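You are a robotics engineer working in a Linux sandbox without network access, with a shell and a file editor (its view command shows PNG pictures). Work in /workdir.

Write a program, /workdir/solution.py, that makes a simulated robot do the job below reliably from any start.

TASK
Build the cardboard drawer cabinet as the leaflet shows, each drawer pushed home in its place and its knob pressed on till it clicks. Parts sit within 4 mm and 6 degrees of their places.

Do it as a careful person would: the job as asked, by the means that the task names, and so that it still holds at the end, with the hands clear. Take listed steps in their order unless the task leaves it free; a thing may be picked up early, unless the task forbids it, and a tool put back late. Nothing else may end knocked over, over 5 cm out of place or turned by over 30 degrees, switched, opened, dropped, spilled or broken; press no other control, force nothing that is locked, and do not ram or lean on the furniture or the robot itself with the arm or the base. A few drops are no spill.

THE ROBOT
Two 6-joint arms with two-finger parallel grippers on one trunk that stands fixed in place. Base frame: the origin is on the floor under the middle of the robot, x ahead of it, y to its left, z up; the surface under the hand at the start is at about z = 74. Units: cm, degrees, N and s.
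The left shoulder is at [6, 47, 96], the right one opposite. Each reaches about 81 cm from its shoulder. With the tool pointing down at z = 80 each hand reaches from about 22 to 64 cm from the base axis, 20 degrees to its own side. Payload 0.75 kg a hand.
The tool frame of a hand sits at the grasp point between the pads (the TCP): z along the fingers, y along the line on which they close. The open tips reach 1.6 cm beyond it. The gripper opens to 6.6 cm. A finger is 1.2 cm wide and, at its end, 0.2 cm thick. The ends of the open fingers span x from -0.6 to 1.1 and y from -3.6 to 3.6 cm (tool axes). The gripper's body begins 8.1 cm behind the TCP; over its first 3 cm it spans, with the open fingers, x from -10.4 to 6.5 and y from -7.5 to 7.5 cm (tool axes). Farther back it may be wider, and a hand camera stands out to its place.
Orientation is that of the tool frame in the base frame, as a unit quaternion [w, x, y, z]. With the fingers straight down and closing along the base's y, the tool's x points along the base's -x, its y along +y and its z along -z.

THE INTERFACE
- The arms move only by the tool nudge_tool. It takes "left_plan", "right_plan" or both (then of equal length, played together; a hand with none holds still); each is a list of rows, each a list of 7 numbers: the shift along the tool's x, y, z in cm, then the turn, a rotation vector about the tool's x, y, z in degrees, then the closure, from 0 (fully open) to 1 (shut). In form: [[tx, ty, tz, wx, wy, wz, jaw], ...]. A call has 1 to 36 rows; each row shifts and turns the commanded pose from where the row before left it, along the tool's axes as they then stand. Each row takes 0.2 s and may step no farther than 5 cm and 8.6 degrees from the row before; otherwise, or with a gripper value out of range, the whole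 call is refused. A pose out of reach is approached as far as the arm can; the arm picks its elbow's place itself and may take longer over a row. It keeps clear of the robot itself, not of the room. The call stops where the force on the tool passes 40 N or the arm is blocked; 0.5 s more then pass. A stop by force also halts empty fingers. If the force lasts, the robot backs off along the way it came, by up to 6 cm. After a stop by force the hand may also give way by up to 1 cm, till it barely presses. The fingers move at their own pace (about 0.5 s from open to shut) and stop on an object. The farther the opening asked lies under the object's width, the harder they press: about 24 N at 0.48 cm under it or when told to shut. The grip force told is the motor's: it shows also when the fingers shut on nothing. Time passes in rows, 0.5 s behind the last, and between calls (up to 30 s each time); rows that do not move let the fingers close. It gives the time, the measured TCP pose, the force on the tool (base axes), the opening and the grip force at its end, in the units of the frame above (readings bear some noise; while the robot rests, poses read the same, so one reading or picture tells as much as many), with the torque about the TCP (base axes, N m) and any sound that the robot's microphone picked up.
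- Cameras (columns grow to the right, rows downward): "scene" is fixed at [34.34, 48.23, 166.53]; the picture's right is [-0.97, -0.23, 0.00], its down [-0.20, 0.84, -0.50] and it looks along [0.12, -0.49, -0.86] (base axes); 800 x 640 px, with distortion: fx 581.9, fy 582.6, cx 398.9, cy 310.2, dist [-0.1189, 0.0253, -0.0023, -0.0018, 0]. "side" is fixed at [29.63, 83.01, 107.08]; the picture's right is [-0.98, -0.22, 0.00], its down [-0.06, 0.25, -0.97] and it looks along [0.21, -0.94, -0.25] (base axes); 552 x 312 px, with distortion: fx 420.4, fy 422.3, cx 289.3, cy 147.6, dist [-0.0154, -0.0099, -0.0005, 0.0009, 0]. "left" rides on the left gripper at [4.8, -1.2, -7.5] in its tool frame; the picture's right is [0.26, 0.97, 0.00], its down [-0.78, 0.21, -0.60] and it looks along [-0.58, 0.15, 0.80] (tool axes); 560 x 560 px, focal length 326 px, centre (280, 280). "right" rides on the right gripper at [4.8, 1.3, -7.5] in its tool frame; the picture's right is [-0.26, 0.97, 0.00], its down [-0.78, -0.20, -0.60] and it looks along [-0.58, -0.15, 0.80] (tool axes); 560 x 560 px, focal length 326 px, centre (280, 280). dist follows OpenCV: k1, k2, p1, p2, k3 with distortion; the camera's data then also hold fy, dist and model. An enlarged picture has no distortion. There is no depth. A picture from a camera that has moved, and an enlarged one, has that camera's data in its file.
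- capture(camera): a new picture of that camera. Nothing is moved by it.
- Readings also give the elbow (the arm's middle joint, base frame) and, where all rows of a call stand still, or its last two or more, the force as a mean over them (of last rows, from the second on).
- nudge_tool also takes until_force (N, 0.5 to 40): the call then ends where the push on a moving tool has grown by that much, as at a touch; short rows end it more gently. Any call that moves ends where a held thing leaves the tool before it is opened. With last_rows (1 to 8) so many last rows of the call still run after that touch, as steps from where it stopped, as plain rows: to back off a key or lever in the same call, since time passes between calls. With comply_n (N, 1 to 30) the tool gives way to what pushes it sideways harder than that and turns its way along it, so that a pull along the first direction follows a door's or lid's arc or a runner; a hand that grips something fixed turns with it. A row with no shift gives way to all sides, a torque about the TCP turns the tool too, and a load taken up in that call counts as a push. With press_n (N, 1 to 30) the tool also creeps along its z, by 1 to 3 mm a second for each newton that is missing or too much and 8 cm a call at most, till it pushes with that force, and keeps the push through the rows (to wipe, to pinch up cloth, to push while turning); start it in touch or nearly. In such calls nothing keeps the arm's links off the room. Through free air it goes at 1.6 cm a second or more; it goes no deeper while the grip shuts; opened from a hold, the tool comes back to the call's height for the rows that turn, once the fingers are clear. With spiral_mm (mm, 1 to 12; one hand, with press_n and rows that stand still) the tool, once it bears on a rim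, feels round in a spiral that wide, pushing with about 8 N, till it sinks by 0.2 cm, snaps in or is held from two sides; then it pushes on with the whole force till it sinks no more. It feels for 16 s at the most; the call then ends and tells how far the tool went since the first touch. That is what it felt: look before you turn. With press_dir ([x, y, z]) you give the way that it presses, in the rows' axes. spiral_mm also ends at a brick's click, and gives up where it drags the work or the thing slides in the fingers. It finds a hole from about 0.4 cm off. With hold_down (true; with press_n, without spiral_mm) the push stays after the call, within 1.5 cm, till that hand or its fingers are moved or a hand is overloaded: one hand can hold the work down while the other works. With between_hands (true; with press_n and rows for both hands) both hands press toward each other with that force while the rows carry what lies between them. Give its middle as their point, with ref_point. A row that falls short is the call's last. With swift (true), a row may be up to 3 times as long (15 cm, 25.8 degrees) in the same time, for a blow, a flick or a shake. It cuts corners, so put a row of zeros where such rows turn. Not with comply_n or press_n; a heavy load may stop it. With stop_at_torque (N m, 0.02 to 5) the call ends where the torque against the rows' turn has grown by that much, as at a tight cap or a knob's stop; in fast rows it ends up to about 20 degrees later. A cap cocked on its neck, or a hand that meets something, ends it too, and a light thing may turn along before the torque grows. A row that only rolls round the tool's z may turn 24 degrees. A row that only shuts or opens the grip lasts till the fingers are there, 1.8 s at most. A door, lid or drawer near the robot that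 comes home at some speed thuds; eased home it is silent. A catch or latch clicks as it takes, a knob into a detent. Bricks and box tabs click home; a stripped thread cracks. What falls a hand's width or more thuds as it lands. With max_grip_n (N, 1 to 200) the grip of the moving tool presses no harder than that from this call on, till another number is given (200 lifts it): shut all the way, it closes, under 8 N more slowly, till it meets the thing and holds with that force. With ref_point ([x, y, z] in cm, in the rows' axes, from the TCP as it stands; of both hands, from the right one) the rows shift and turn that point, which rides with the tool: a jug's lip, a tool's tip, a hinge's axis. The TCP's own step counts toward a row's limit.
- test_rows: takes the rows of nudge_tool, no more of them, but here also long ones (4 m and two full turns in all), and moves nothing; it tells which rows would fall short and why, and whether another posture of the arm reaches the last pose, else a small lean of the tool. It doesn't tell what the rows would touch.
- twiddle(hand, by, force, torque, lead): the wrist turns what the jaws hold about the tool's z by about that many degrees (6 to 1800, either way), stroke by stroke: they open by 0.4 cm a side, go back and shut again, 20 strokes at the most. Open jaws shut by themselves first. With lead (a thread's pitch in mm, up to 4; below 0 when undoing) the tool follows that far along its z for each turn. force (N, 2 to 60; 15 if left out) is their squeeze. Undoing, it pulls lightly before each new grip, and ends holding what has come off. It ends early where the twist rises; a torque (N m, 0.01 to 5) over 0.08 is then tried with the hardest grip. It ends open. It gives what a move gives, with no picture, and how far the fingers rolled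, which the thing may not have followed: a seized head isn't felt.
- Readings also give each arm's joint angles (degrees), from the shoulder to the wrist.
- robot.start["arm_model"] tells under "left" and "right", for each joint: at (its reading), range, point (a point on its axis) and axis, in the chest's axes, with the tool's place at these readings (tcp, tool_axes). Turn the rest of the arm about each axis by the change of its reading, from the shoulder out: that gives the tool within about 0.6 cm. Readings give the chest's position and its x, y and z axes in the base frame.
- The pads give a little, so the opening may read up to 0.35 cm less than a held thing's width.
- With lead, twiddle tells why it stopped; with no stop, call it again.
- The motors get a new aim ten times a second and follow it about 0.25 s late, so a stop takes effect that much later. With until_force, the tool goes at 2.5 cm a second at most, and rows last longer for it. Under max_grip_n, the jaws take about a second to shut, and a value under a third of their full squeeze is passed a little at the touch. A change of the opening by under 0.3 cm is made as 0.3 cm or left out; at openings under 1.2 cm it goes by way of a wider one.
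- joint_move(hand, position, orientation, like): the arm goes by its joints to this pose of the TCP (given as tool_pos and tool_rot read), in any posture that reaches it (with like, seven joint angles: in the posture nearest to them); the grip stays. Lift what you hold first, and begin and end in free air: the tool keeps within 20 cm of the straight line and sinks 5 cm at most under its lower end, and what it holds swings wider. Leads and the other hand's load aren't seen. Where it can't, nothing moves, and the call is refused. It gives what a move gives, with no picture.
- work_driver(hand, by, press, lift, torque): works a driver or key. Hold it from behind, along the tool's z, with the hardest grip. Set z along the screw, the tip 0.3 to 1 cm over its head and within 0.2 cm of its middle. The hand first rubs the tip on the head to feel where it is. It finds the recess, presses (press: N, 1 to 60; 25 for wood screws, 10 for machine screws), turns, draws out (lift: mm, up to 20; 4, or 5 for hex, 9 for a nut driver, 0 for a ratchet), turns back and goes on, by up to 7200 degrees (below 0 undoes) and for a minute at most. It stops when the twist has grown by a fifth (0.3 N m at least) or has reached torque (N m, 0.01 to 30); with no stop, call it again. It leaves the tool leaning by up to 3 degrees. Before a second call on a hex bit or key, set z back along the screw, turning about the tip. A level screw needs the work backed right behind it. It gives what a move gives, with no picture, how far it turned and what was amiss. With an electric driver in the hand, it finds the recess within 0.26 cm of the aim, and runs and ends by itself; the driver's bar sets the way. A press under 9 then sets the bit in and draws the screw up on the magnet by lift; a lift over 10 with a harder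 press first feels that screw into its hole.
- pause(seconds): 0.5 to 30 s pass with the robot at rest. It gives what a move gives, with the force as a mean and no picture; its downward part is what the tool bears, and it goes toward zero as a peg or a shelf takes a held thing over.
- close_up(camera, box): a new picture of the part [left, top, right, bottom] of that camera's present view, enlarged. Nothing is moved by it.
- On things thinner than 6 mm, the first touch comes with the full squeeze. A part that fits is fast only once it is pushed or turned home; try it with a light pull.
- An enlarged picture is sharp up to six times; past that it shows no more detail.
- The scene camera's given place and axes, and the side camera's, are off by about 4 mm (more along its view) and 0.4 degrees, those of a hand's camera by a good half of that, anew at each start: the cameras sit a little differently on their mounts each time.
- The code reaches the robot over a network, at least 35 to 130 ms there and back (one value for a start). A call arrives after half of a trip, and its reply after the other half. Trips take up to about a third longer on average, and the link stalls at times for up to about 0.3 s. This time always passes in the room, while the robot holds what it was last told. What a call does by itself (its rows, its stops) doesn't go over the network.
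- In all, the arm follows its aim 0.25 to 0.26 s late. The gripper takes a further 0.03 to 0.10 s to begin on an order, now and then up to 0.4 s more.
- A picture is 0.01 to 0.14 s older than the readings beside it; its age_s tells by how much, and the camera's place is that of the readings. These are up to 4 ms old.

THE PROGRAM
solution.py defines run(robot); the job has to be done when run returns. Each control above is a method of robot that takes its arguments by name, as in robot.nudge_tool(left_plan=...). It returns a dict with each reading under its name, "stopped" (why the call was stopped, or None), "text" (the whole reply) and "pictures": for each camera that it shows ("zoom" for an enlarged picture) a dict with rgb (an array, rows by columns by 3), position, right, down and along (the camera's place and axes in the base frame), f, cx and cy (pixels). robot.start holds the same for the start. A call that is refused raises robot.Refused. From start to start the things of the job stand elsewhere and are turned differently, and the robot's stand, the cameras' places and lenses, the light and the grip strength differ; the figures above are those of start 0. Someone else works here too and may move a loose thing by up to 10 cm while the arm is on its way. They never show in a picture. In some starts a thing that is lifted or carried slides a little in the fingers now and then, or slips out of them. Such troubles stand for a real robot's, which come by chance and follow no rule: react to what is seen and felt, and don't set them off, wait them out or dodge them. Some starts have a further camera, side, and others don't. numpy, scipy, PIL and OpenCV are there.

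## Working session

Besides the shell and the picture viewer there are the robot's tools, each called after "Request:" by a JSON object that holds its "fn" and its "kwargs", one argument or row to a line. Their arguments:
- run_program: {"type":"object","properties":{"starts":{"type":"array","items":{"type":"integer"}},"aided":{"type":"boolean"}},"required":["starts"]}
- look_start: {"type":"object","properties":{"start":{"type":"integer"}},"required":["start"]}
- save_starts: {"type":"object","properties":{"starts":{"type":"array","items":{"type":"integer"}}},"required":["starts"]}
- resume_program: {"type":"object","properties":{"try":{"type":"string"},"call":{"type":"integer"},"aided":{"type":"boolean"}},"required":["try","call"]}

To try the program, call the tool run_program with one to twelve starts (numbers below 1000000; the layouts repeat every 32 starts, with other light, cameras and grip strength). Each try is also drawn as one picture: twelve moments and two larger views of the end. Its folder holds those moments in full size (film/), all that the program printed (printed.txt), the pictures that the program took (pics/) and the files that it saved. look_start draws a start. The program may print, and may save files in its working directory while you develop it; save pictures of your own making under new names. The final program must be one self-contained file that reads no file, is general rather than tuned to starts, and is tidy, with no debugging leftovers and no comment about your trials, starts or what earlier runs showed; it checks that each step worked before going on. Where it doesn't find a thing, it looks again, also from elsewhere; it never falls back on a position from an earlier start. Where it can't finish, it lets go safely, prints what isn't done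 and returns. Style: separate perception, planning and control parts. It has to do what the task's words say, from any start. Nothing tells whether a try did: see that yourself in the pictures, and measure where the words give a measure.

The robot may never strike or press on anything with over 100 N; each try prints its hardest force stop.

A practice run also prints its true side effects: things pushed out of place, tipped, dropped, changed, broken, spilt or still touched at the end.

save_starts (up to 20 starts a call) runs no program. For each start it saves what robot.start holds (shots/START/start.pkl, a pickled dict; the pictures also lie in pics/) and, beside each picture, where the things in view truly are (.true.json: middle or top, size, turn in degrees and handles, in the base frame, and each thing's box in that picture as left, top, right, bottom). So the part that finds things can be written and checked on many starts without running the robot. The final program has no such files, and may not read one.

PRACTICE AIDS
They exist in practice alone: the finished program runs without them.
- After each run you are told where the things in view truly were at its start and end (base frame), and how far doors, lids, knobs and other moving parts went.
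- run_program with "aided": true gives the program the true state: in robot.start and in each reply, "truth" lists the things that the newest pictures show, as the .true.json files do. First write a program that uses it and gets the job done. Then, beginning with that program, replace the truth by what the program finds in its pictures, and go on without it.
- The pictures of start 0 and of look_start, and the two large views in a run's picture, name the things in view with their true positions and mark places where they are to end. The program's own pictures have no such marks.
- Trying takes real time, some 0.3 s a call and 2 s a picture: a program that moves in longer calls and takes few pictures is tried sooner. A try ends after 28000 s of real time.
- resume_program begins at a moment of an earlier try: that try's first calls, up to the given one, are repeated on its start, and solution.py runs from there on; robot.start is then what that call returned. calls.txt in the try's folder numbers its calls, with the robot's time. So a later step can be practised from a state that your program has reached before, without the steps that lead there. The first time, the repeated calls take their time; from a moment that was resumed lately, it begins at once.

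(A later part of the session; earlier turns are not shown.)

```bash
cd /workdir && cat src/d_belief.py src/i_motion.py
```

```text
from c_edges import *  # dev

# =============================================================================
# Perception, part 2: one Kalman filter for the robot's errors and all poses
# =============================================================================


def spread(shifts, degrees):
    """A covariance of steps from standard deviations in cm and degrees (one number or three each)."""
    return np.diag(np.concatenate([np.broadcast_to(shifts, 3), np.broadcast_to(degrees, 3) * DEG]) ** 2)


def carried(covariance, T):
    """A covariance of steps along the axes of A, as one along the axes of A @ T."""
    return step_map(T) @ covariance @ step_map(T).T


class Belief:
    """The joint covariance of small corrections to all members; each member has six."""

    def __init__(self):
        self.members, self.covariance = [], np.zeros((0, 0))

    def enrol(self, member):
        self.members.append(member)
        self.covariance = np.pad(self.covariance, (0, 6))
        return slice(len(self.covariance) - 6, len(self.covariance))

    def restart(self, columns, covariance):
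        self.fade(columns, 0.0, covariance)

    def fade(self, columns, kept, added):
        self.covariance[columns] *= kept
        self.covariance[:, columns] *= kept
        self.covariance[columns, columns] += added

    def save(self):
        return self.covariance.copy(), [dict(vars(member)) for member in self.members]

    def restore(self, saved):
        self.covariance = saved[0].copy()
        for member, values in zip(self.members, saved[1]):
            vars(member).update(values)

    def relative(self, observer, target):
        """The target's pose in the observer's axes, and how the corrections step it."""
        (A, slopes_a), (B, slopes_b) = observer.locate(), target.locate()
        T = inverse(A) @ B
        return T, slopes_b - step_map(T) @ slopes_a

    def doubt(self, slopes):
        return slopes @ self.covariance @ slopes.T

    def fuse(self, slopes, information, pull):
        """Takes in evidence on a step (its information and its pull at zero); surprising evidence counts less."""
        doubt = self.doubt(slopes)
        surprise = pull @ np.linalg.pinv(information + information @ doubt @ information, 1e-9, hermitian=True) @ pull
        weight = min(1.0, 16 / max(surprise, 1e-9)) ** 2
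        gain = self.covariance @ slopes.T @ np.linalg.inv(np.eye(6) + weight * information @ doubt) * weight
        self.covariance -= gain @ information @ slopes @ self.covariance
        self.covariance = (self.covariance + self.covariance.T) / 2
        for member, step in zip(self.members, (gain @ pull).reshape(-1, 6)):
            member.correct(step)
        return surprise


class Node:
    """Something with an uncertain pose in the axes of its parent (None for the base frame)."""

    def __init__(self, belief, parent, local, covariance):
        self.belief, self.columns = belief, belief.enrol(self)
        self.reset(parent, local, covariance)

    def reset(self, parent, local, covariance):
        self.parent, self.local = parent, local
        self.belief.restart(self.columns, covariance)

    def loosen(self, covariance):
        self.belief.fade(self.columns, 1.0, covariance)

    def correct(self, step):
        self.local = moved(self.local, step)

    def locate(self):
        slopes = np.zeros((6, len(self.belief.covariance)))
        slopes[:, self.columns] = np.eye(6)
        if self.parent is None:
            return self.local, slopes
        T, above = self.parent.locate()
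        return T @ self.local, slopes + step_map(self.local) @ above

    @property
    def pose(self):
        return self.local if self.parent is None else self.parent.pose @ self.local


class Linkage:
    """Where an arm's joints put its tool, given that each of them reads wrong by an unknown angle."""

    def __init__(self, belief, arm):
        self.belief, self.arm, self.columns = belief, arm, belief.enrol(self)
        self.offsets = np.zeros(6)
        belief.restart(self.columns, np.diag(np.array([0.9, 0.6, 0.6, 1.8, 1.0, 3.5]) ** 2) * DEG**2)

    def correct(self, step):
        self.offsets = self.offsets + step

    def locate(self):
        slopes = np.zeros((6, len(self.belief.covariance)))
        slopes[:, self.columns] = self.arm.kinematics.jacobian(self.arm.q + self.offsets)
        return self.pose, slopes

    @property
    def pose(self):
        return self.arm.kinematics.tool(self.arm.q + self.offsets)


class Hand(Node):
    """The true tool frame. Beyond the joints' offsets it wanders a little as the arm moves. Barred are postures that the arm would not take."""

    WANDER = spread(0.13, 0.3)

    def __init__(self, belief, arm):
        super().__init__(belief, Linkage(belief, arm), np.eye(4), self.WANDER)
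        self.arm, self.side, self.last = arm, arm.side, arm.q
        self.load, self.grasp, self.slack, self.barred = None, None, 0.0, []

    def catch_up(self):
        travel, self.last = np.abs(self.arm.q - self.last).sum(), self.arm.q
        kept = math.exp(-travel / (90 * DEG))
        self.local = blend(np.eye(4), self.local, kept)
        self.belief.fade(self.columns, kept, (1 - kept**2) * self.WANDER)
        self.belief.fade(self.parent.columns, 1.0, np.eye(6) * min(travel, 2.0) * (0.015 * DEG) ** 2)

    @property
    def angles(self):
        return self.arm.q + self.parent.offsets

    def reading_for(self, T, like):
        """What the joints have to read for the true tool to be at T."""
        return self.arm.kinematics.nearest(T @ inverse(self.local), like + self.parent.offsets) - self.parent.offsets

    def bodies(self):
        return self.arm.kinematics.bodies(self.angles, self.arm.opening)


class Thing(Node):
    """A part of the kit. It lies loose (no parent), is held (a hand) or is built in (the part that it sits on).
    A firm part is measured as a piece of its parent's shape. Misses are looks in a row, and fumbles are grips, that did not find it."""

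    def __init__(self, belief, kind, T, covariance):
        super().__init__(belief, None, T, covariance)
        self.kind, self.shape, self.place, self.firm = kind, kind.shape, None, False
        self.certain, self.slot, self.misses, self.fumbles = True, None, 0, 0

    def shift_by(self, move, added):
        """Takes the thing to lie at a pose that is given in its own axes."""
        self.reset(self.parent, self.local @ move, carried(self.belief.covariance[self.columns, self.columns], move) + added)

    def detach(self, parent, covariance):
        """Leaves the thing where it is, but from now on with another parent."""
        self.reset(parent, self.pose if parent is None else inverse(parent.pose) @ self.pose, covariance)

    @property
    def middle(self):
        return apply(self.pose, self.shape.middle)

    @property
    def loose(self):
        return self.parent is None


def resting_doubt(kind, T, sideways, yaw, height=0.05, tilt=0.3):
    """The covariance for a part that rests at T."""
    level = pose(apply(T, kind.shape.middle))
    return carried(spread((sideways, sideways, height), (tilt, tilt, yaw)), inverse(level) @ T)


def grip_doubt(thing, slide, swing, skew=0.8):
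    """The covariance for a held part: it may slide and swing between the pads, but hardly skew."""
    return carried(spread((slide, 0.04, slide), (skew, swing, skew)), pose(-FINGERTIP) @ thing.local)


def play_of(thing):
    """The covariance for a part in its place: the back can lean in its slot, and the others can slide."""
    if thing.kind is BACK:
        return carried(spread((0.05, 0.02, 0.01), (2.5, 0.03, 0.1)), shift(0, -BACK_LINE, -LOWER_FLOOR) @ thing.local)
    if thing.kind in (DECK, ROOF):
        return spread((0.05, 0.2, 0.02), (0.1, 0.1, 0.2))
    return carried(spread((0.1, 0.25, 0.02), (0.1, 0.1, 1.0)), pose(-thing.shape.middle))


def leeway_of(thing):
    """How far a part may have been pushed in its place; the deck and the roof give way with the back."""
    return 4 * play_of(thing) + spread((0, 0.7 * (thing.kind in (DECK, ROOF)), 0), 0)


def offset_of(thing):
    """How far a part's middle lies from its place."""
    return ((thing.local - thing.place.pose) @ pose(thing.shape.middle))[:3, 3]


def protrusion(drawer):
    """How far a drawer stands out, together with the part that it sits on."""
    return -offset_of(drawer)[1] - (min(offset_of(drawer.parent)[1], 0) if drawer.parent.place else 0)


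class World:
    """All that is believed: hands, cameras, parts and the table."""

    def __init__(self, arms, start):
        self.belief = Belief()
        self.hands = {side: Hand(self.belief, arm) for side, arm in arms.items()}
        self.cameras, self.mounts, self.lenses = {}, {}, {}
        for name, picture in start["pictures"].items():
            view = self.lenses[name] = View(picture, name, [])
            if name in self.hands:
                self.mounts[name] = inverse(arms[name].read) @ view.given
                self.cameras[name] = Node(self.belief, self.hands[name], self.mounts[name], spread((0.17, 0.17, 0.25), 0.3))
            else:
                self.cameras[name] = Node(self.belief, None, view.given, spread((0.45, 0.45, 0.9), 0.45))
        self.things, self.plinth, self.table = [], None, None
        self.last_seen, self.lost, self.phantoms = {}, [], []

    def add(self, kind, T, covariance):
        self.things.append(Thing(self.belief, kind, T, covariance))
        if kind is PLINTH:
            self.plinth = self.things[-1]
        return self.things[-1]

    def forget(self, thing):
        """Drops a part that is not where it was believed to be. What only looks like it there is a phantom."""
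        self.last_seen[thing.kind] = thing.middle
        if thing.fumbles > 1:
            self.phantoms.append((thing.shape, thing.pose))
        if isinstance(thing.parent, Hand):
            thing.parent.load = None
        self.things.remove(thing)
        self.lost.append(thing.kind)

    def loose(self, kind=None):
        return [thing for thing in self.things if thing.loose and kind in (None, thing.kind)]

    def held(self):
        return [hand.load for hand in self.hands.values() if hand.load is not None]

    def missing(self):
        """The kinds of all parts whose whereabouts are not known."""
        kinds = [PLINTH] + [place.kind for place in LEAFLET]
        for thing in self.things:
            kinds.remove(thing.kind)
        return kinds

    def built(self):
        return [thing for thing in self.things if thing.place is not None]

    def frame(self):
        """The parts of the cabinet's frame that can move a little on the plinth."""
        return [thing for thing in self.built() if thing.kind in (BACK, DECK, ROOF)]

    def landmarks(self):
        """Points that move if the cabinet is shoved or racked."""
        corners = apply(self.plinth.pose, np.array([10 * X, -10 * X]))
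        return np.vstack([corners, *(thing.middle for thing in self.frame() if thing.kind is not BACK)])

    def racking(self):
        """How far the roof lies off its place."""
        roof = self.part_at("roof")
        return 0.0 if roof is None else np.linalg.norm(offset_of(roof)[:2])

    def part_at(self, name):
        return next((thing for thing in self.built() if thing.place.name == name), None)

    def host_of(self, place):
        return self.plinth if place.host is None else self.part_at(place.host.name)

    def firm_on(self, host):
        return [thing for thing in self.things if thing.firm and thing.parent is host]

    def rebuild(self):
        """Gives each part the shape that it makes with the firm parts on it."""
        for host in self.things:
            firm = [solid.placed(thing.local) for thing in self.firm_on(host) for solid in thing.shape.solids]
            host.shape = Shape(host.kind.shape.solids + firm) if firm else host.kind.shape

    def jostle(self, things):
        """Allows for the cabinet having been touched: it may have slid, and its frame and these parts may have moved within their play."""
        self.plinth.loosen(resting_doubt(PLINTH, self.plinth.pose, 0.1, 0.5, 0, 0))
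        for thing in self.built():
            if thing in self.frame() or thing in things:
                thing.reset(thing.parent, thing.local, play_of(thing))

    def obstacles(self, without=()):
        """Each part's own shape and pose."""
        return [(thing.kind.shape, thing.pose) for thing in self.things if thing not in without]
from h_control import *  # dev

# =============================================================================
# Control, part 2: moving the true hands
# =============================================================================

STRAINED = spread(0.08, 0.25)


class Setback(Exception):
    """A step did not go as meant; it may be tried again."""


class Motion:
    def __init__(self, world, planner):
        self.world, self.planner = world, planner

    def watch(self, hand, may_stop=False):
        """To follow every move: ends the step if the arm was stopped or has lost its load."""
        hand.catch_up()
        if hand.load is not None and hand.arm.opening < hand.slack:
            thing = hand.load
            self.world.forget(thing)
            raise Setback(f"the {thing.kind.name} has slipped out of the {hand.side} hand")
        if hand.arm.stopped and not may_stop:
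            raise Setback(f"the {hand.side} arm was stopped: {hand.arm.stopped}")

    def travel(self, hand, path):
        hand.arm.follow([q - hand.parent.offsets for q in path], 0.6 if hand.load is not None and hand.load.kind is PLINTH else 1.0)
        self.watch(hand)
        if hand.arm.adrift:
            hand.arm.realign()
            self.watch(hand)

    def try_to_go(self, hand, angles, opening=None):
        """Takes the hand to a posture on a free path; returns whether it got there."""
        for _ in range(3):
            path = self.planner.path(hand, angles, max(hand.arm.opening, opening or 0))
            if path is None:
                return False
            if opening is not None:
                hand.arm.closure = 1 - opening / FULL_OPENING
            self.travel(hand, path)
            if np.abs(hand.angles - angles).max() < 5 * DEG:
                return True
        hand.barred.append(angles)
        return False

    def go(self, hand, angles, opening=None):
        """The same, with the other arm moved away if it is in the way."""
        other = self.planner.other(hand)
        taken = Room(other.bodies(), None).clearance(arm_balls(hand, angles, max(hand.arm.opening, opening or 0)))[0] < 1.5
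        if (taken and other.load is None) or not self.try_to_go(hand, angles, opening):
            if other.load is None:
                self.park(other)
            if not self.try_to_go(hand, angles, opening):
                raise Setback(f"the {hand.side} arm finds no way")

    def make_room(self, stroke, load=()):
        """Parks the other hand if it is near the stroke's way."""
        other = self.planner.other(stroke.hand)
        if other.load is None and Room(other.bodies(), None).clearance(arm_balls(stroke.hand, stroke.angles, stroke.grasp.opening, load)).min() < 1.9:
            self.park(other)

    def park(self, hand):
        angles = self.planner.parking(hand)
        if np.abs(hand.angles - angles).max() > 6 * DEG and not self.try_to_go(hand, angles):
            raise Setback(f"the {hand.side} arm finds no way out")

    def readings_along(self, hand, poses):
        path, last = [hand.arm.q], hand.pose
        for T in poses:
            distance, angle = gap_between(last, T)
            for share in np.linspace(0, 1, 2 + int(max(distance, angle / 3)))[1:]:
                path.append(hand.reading_for(blend(last, T, share), path[-1]))
            last = T
        if not np.all(np.isfinite(path)):
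            raise Setback(f"a pose is out of the {hand.side} arm's reach")
        return path[1:]

    def glide(self, hand, *poses, pace=0.3, free=True, **options):
        """Moves the hand on straight lines through the poses; free is False if it may touch something."""
        hand.arm.follow(self.readings_along(hand, poses), pace, free, **options)
        self.watch(hand, "until_force" in options)

    def reach(self, hand, T, within, weights=gauge()):
        """Brings the hand to a pose in free air, as exactly as the weights ask."""
        hand.arm.link.refresh()
        if np.linalg.norm(weights[:3] @ step_between(hand.pose, T)) > 0.4:
            self.glide(hand, T)
        hand.arm.settle(self.readings_along(hand, [T])[-1], within, weights)
        self.watch(hand)

    @contextlib.contextmanager
    def pushing(self, hand, point):
        """For a hand whose point (tool axes) touches something: a function that pushes with a force and tells whether the hand stayed.
        The push is let off at the end."""
        arm, touching, start = hand.arm, hand.arm.q, apply(hand.pose, point)

        def push(force):
            arm.bear(touching, arm.torques_for(force, hand.angles, point))
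            hand.loosen(STRAINED)
            self.watch(hand, True)
            return not arm.stopped and np.linalg.norm(apply(hand.pose, point) - start) < 1.8

        try:
            yield push
        finally:
            self.relax(hand)
            hand.loosen(9 * STRAINED)

    def relax(self, hand):
        """Lets the arm rest where it is, so that it pushes no more."""
        hand.arm.bear(hand.arm.q, np.zeros(6))
        hand.catch_up()

    def grip(self, hand, opening, **options):
        hand.arm.grip(opening, **options)
        self.watch(hand)
```

```bash
cd /workdir && cat src/j_scout.py src/k_skills.py
```

```text
from i_motion import *  # dev

# =============================================================================
# Control, part 3: taking the cameras round to find the parts
# =============================================================================

SPOTS = np.array([(x, y, TRAY_TOP + 1) for x in (32, 46, 60) for y in range(-52, 50, 16)])


def shifting_leeway(thing):
    """How far a resting part may have been nudged."""
    return resting_doubt(thing.kind, thing.pose, 1.0, 7, *((0.02, 0.1) if thing.kind is PLINTH else (0.3, 3)))


class Scout:
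    def __init__(self, world, eyes, planner, motion):
        self.world, self.eyes, self.planner, self.motion = world, eyes, planner, motion

    def survey(self):
        """Finds the parts, and learns on them how the arms and cameras truly stand."""
        world, eyes = self.world, self.eyes
        self.clear_view()
        tiles = eyes.overview(["scene"], WORK_AREA)
        world.table.take(tiles)
        eyes.look_for([model for model in self.sought() if model not in (WALL, BACK, KNOB)], tiles, WORK_AREA)
        if world.plinth is None:
            self.hunt(PLINTH)
        self.review(eyes.shots(eyes.fixed, [world.plinth]), [world.plinth])
        views = [view for hand in world.hands.values() for view in self.tour(hand)]
        for view in tiles:
            view.pose = world.cameras[view.camera].pose
        world.table = Table()
        world.table.take(tiles + views)
        for thing in world.loose():
            if thing.misses and thing is not world.plinth:
                world.forget(thing)
        eyes.look_for(self.sought(), tiles + views, WORK_AREA)
        world.lost = [kind for kind in world.missing() if kind is not KNOB]

    def sought(self):
        """The models of what is missing. As long as no panel is known, they are looked for as they stand in their rack."""
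        missing = self.world.missing()
        return [RACK] + [kind for kind in missing if kind not in (WALL, BACK)] if missing.count(WALL) + missing.count(BACK) == len(RACKED) else missing

    def tour(self, hand):
        """Views of all that lies on the hand's side of the table; while parts are missing, of all that is not bare there."""
        world, views, visited = self.world, self.calibrate(hand), [self.world.plinth.middle]
        waiting = [thing for thing in world.loose() if thing is not world.plinth and self.nearer_hand(thing.middle) is hand]
        while waiting:
            visited.append(np.mean([thing.middle for thing in waiting if np.linalg.norm(thing.middle - waiting[0].middle) < 17], axis=0))
            waiting = [thing for thing in waiting[1:] if np.linalg.norm(thing.middle - visited[-1]) > 12]
            views += self.visit(visited[-1])
        for spot in SPOTS if set(world.missing()) - {KNOB} or any(thing.misses for thing in world.loose()) else ():
            covered = not world.table.is_bare(spot + np.mgrid[-4:4:3j, -4:4:3j, 0:0:1j].reshape(3, -1).T).mean() > 0.6
            if covered and self.nearer_hand(spot) is hand and np.linalg.norm(spot - visited, axis=1).min() > 12:
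                visited.append(spot)
                views += self.visit(spot)
        self.motion.park(hand)
        return views

    def clear_view(self):
        for hand in self.world.hands.values():
            self.motion.park(hand)

    def nearer_hand(self, point):
        return self.world.hands["left" if point[1] > 0 else "right"]

    def calibrate(self, hand):
        """Looks at the plinth from three sides."""
        plinth, views = self.world.plinth, []
        toward = heading(hand.arm.kinematics.shoulder - plinth.middle)
        for distance, azimuths, elevations in ((26, (-20, 0, 20), (50, 60)), (19, (50, 70), (45, 60)), (22, (-50, -70), (45, 60))):
            angles = self.planner.viewpoint(hand, plinth.middle, distance, [toward + a for a in azimuths], elevations)
            if angles is not None:
                self.motion.go(hand, angles)
                views.append(self.eyes.shoot(hand.side))
                self.review(views[-1:], [plinth])
        return views

    def visit(self, spot):
        """The view (if there is one) of a spot from an empty hand; what is known to lie there is checked."""
        first = self.nearer_hand(spot)
        for hand in (first, self.planner.other(first)):
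            angles = self.planner.viewpoint(hand, spot, 27, elevations=(50, 65, 80)) if hand.load is None else None
            if angles is not None:
                self.motion.go(hand, angles, FULL_OPENING)
                views = [self.eyes.shoot(hand.side)]
                self.review(views, self.around(spot, 18))
                return views
        return []

    def around(self, point, radius):
        """The loose parts near a point, the nearest first."""
        gaps = {thing: np.linalg.norm(thing.middle - point) - 0.5 * thing.shape.radius for thing in self.world.loose()}
        return sorted((thing for thing in gaps if gaps[thing] < radius), key=gaps.get)

    def review(self, views, things):
        """Measures resting parts and counts how often in a row each was not there."""
        for thing in things:
            found = self.eyes.measure(views, thing, shifting_leeway(thing))
            thing.misses = 0 if found else thing.misses + (found is not None)

    def make_sure(self):
        """Takes another look at parts that were not where they were believed to be, and searches for those that are gone."""
        world = self.world
        if world.plinth.misses and world.plinth.loose:
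            self.find_cabinet()
        if any(thing.misses and thing.slot for thing in world.loose()):
            self.find_rack()
        for thing in world.loose():
            if (thing.misses or thing.fumbles > 1) and thing is not world.plinth:
                self.visit(thing.middle)
                if max(thing.misses, thing.fumbles) > 1:
                    world.forget(thing)
        while world.lost:
            if (kind := world.lost.pop()) in world.missing():
                self.hunt(kind)

    def find_cabinet(self):
        plinth = self.world.plinth
        self.clear_view()
        area = np.clip(plinth.middle[:2] + [[-24], [24]], *WORK_AREA)
        self.eyes.find_cabinet(self.eyes.overview(["scene"], area), area)
        self.review(self.eyes.shots(self.eyes.fixed, [plinth]), [plinth])
        self.visit(plinth.middle)
        if plinth.misses:
            raise Setback("the cabinet is nowhere to be seen")

    def find_rack(self):
        """Looks for the rack anew, for its tray may have been moved."""
        panels = [thing for thing in self.world.loose() if thing.slot]
        middle = np.mean([panel.middle for panel in panels], axis=0)
        self.clear_view()
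        area = np.clip(middle[:2] + [[-18], [18]], *WORK_AREA)
        tiles = self.eyes.overview(["scene"], area)
        misses = [min(panel.misses, 1) for panel in panels]
        views = self.visit(middle)
        self.eyes.find_rack(panels, tiles + views, area)
        for panel, count in zip(panels, misses):
            panel.misses = count

    def hunt(self, kind):
        """Searches for a missing part: first near where it was last seen, from afar and then with the hands' cameras."""
        world, eyes = self.world, self.eyes
        wanted, near = world.missing().count(kind), world.last_seen.get(kind)

        def found(views, area):
            eyes.look_for([RACK] if RACK in self.sought() and kind in (WALL, BACK) else [kind] * (wanted if kind is KNOB else 1), views, area)
            return world.missing().count(kind) < wanted

        self.clear_view()
        for area in [WORK_AREA] if near is None else [np.clip(near[:2] + [[-16], [16]], *WORK_AREA), WORK_AREA]:
            tiles = eyes.overview(["scene"], area)
            self.review(tiles, world.loose())
            if found(tiles, area):
                return
        for spot in sorted(SPOTS, key=lambda spot: np.linalg.norm(spot - (SPOTS.mean(0) if near is None else near))):
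            views = self.visit(spot)
            if views and found(views + tiles, np.clip(spot[:2] + [[-14], [14]], *WORK_AREA)):
                return
        world.phantoms.clear()
        raise Setback(f"the {kind.name} is nowhere to be seen")
from j_scout import *  # dev

# =============================================================================
# Control, part 4: picking, handing over and putting down, by sight
# =============================================================================


class Handling:
    def __init__(self, world, eyes, planner, motion, scout):
        self.world, self.eyes, self.planner, self.motion, self.scout = world, eyes, planner, motion, scout

    def measure_load(self, hand, views):
        return self.eyes.measure(views, hand.load, grip_doubt(hand.load, 0.5, 9, 2))

    def study_load(self, hand, cameras=()):
        """Measures how the part now lies in the fingers, and makes sure that it is there."""
        thing = hand.load
        thing.loosen(grip_doubt(thing, 0.08, 1.0, 0.4))
        if self.measure_load(hand, self.eyes.shots([hand.side, *cameras], [thing])):
            return
        views, believed = self.eyes.shots([hand.side, *self.eyes.fixed], [thing]), self.world.belief.save()
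        for swing in (0, 25, -25, 50, -50, 75, -75):
            thing.local = pose(FINGERTIP) @ turn(Y, swing) @ pose(-FINGERTIP) @ thing.local
            if self.measure_load(hand, views):
                return
            self.world.belief.restore(believed)
        if hand.slack < 0.1:
            self.world.forget(thing)
        raise Setback(f"the {thing.kind.name} is not to be seen in the {hand.side} hand")

    def close_on(self, hand, thing, grasp):
        """Shuts the fingers on the part, which is the hand's load from then on."""
        self.motion.grip(hand, 0.0, max_grip_n=grasp.squeeze)
        met = hand.arm.opening
        if not grasp.width - 0.3 < met < grasp.width + 0.3:
            if thing.loose:
                thing.misses, thing.fumbles = 1, thing.fumbles + (met < 0.1)
            self.motion.grip(hand, max(grasp.opening, min(met + 0.8, FULL_OPENING)))
            self.back_off(hand)
            raise Setback(f"the {hand.side} hand shut to {met:.1f} cm on the {thing.kind.name}")
        off = step_between(hand.pose, thing.pose @ grasp.pose)
        thing.reset(hand, moved(np.eye(4), off * [1, 0, 1, 0, 1, 0]) @ inverse(grasp.pose), np.zeros((6, 6)))
        thing.loosen(grip_doubt(thing, 0.15, 1.2))
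        thing.slot, thing.fumbles = None, 0
        hand.load, hand.grasp, hand.slack = thing, grasp, max(met - 0.9, 0.4 * met)
        hand.arm.friction.upset()

    def let_go(self, hand):
        hand.load = None
        self.motion.grip(hand, hand.grasp.opening)
        hand.arm.friction.upset()

    def back_off(self, hand, distance=HOVER):
        self.motion.glide(hand, hand.pose @ shift(z=-distance), free=False)

    def take_hold(self, thing, stroke):
        """Brings the hand to the grasp, looking again on the way, and shuts it. Returns the stroke as it has turned out."""
        hand, grasp, world = stroke.hand, stroke.grasp, self.world
        self.motion.make_room(stroke, apply(inverse(grasp.pose), thing.kind.points))
        self.motion.go(hand, stroke.angles[0], grasp.opening)
        for before, distance, within in ((HOVER - 0.1, 2.5, 0.15), (2.5, 0.0, 0.12)):
            neighbours = [other for other in self.scout.around(thing.middle, 8) if other is not thing]
            self.scout.review([self.eyes.shoot(hand.side)], [thing, *neighbours[:3]])
            shifted, turned = gap_between(stroke.part @ grasp.pose, thing.pose @ grasp.pose)
            stroke = next(picks(hand, thing.kind, thing.pose, world.obstacles([thing]), world.table, [grasp]), None)
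            if thing.misses or stroke is None or shifted > 1.5 or turned > 15:
                thing.misses = max(thing.misses, 1)
                self.back_off(hand, HOVER - before)
                raise Setback(f"the {thing.kind.name} does not lie as it seemed to")
            self.motion.reach(hand, thing.pose @ grasp.pose @ shift(z=-distance), within)
        self.close_on(hand, thing, grasp)
        return stroke

    def pick(self, thing, stroke):
        hand, lift = stroke.hand, self.take_hold(thing, stroke).lift + 0.5 * (thing.kind is PLINTH)
        self.motion.glide(hand, lifted(hand.pose, lift * Z), pace=0.25)
        self.study_load(hand)

    def tow(self, thing, stroke, T):
        """Slides a part over the table to T."""
        hand, start = self.take_hold(thing, stroke).hand, thing.pose
        self.motion.glide(hand, lifted(hand.pose, (T - start)[:3, 3] * [1, 1, 0]), pace=0.15, free=False)
        self.motion.relax(hand)
        self.leave_on_table(hand, lifted(T, (thing.pose - T)[:3, 3] * [1, 1, 0]))

    def tell_direction(self, hand):
        """Shows a part that may be the wrong way round to the fixed cameras, till it is clear."""
        self.motion.park(self.planner.other(hand))
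        for camera in self.eyes.fixed:
            angles = None if hand.load.certain else self.planner.showing(hand, camera)
            if angles is not None:
                self.motion.go(hand, angles)
                self.study_load(hand, [camera])

    def hand_over(self, thing, giving, taking):
        giver, taker, grasp = giving.hand, taking.hand, taking.grasp
        self.motion.go(giver, giving.angles[1])
        self.study_load(giver, ["scene"])
        waiting = taker.arm.kinematics.nearest(thing.pose @ grasp.pose @ shift(z=-HOVER - 1), taking.angles[0])
        if not np.isfinite(strain(taker, waiting)):
            raise Setback(f"the {thing.kind.name} has moved in the fingers")
        self.motion.go(taker, waiting, grasp.opening)
        for distance, within in ((3.0, 0.15), (0.0, 0.1)):
            if not self.measure_load(giver, [self.eyes.shoot(taker.side)]):
                raise Setback(f"the {taker.side} hand does not see the {thing.kind.name}")
            self.motion.reach(taker, thing.pose @ grasp.pose @ shift(z=-distance), within)
        self.close_on(taker, thing, grasp)
        self.let_go(giver)
        self.back_off(giver, HOVER + 1)
        self.study_load(taker, [giver.side])
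        self.motion.park(giver)

    def put_down(self, thing, stroke):
        hand = stroke.hand
        self.motion.make_room(stroke, apply(thing.local, thing.kind.points))
        self.motion.go(hand, stroke.angles[2])
        self.study_load(hand, self.eyes.fixed)
        T = stroke.part @ inverse(thing.local)
        self.motion.reach(hand, lifted(T, (0, 0, 1.2)), 0.2)
        self.motion.glide(hand, lifted(T, (0, 0, -0.25)), pace=0.1, free=False)
        self.leave_on_table(hand, stroke.part)

    def leave_on_table(self, hand, T):
        thing = hand.load
        self.let_go(hand)
        thing.reset(None, T, resting_doubt(thing.kind, T, 0.4, 2.5, 0.02, 0.1))
        self.back_off(hand)
        self.scout.review(self.eyes.shots([hand.side, "scene"], [thing]), [thing])

    def empty_hands(self, but=None):
        for hand in self.world.hands.values():
            if hand.load is not None and hand.load.kind is not but:
                self.set_aside(hand)

    def set_aside(self, hand):
        """Puts what the hand holds on a free piece of the table."""
        thing = hand.load
        step = self.planner.aside(thing.kind, hand, replace(hand.grasp, pose=inverse(thing.local)), self.world.obstacles([thing]))
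        if step is None:
            raise Setback(f"there is nowhere to put the {thing.kind.name}")
        self.put_down(thing, step.strokes[0])

    def clear_way(self, thing, place, grasps=None):
        """Moves aside the loose parts that hinder the thing's way into its place."""
        world = self.world
        for other in self.planner.hindrances(thing, place, grasps):
            self.empty_hands()
            strokes = [stroke for hand in world.hands.values() for stroke in itertools.islice(picks(hand, other.kind, other.pose, world.obstacles([other]), world.table), 1)]
            if not strokes:
                other.misses += 1
                raise Setback(f"the {other.kind.name} cannot be taken out of the way")
            stroke = min(strokes, key=lambda stroke: stroke.cost)
            self.pick(other, stroke)
            self.set_aside(stroke.hand)
```

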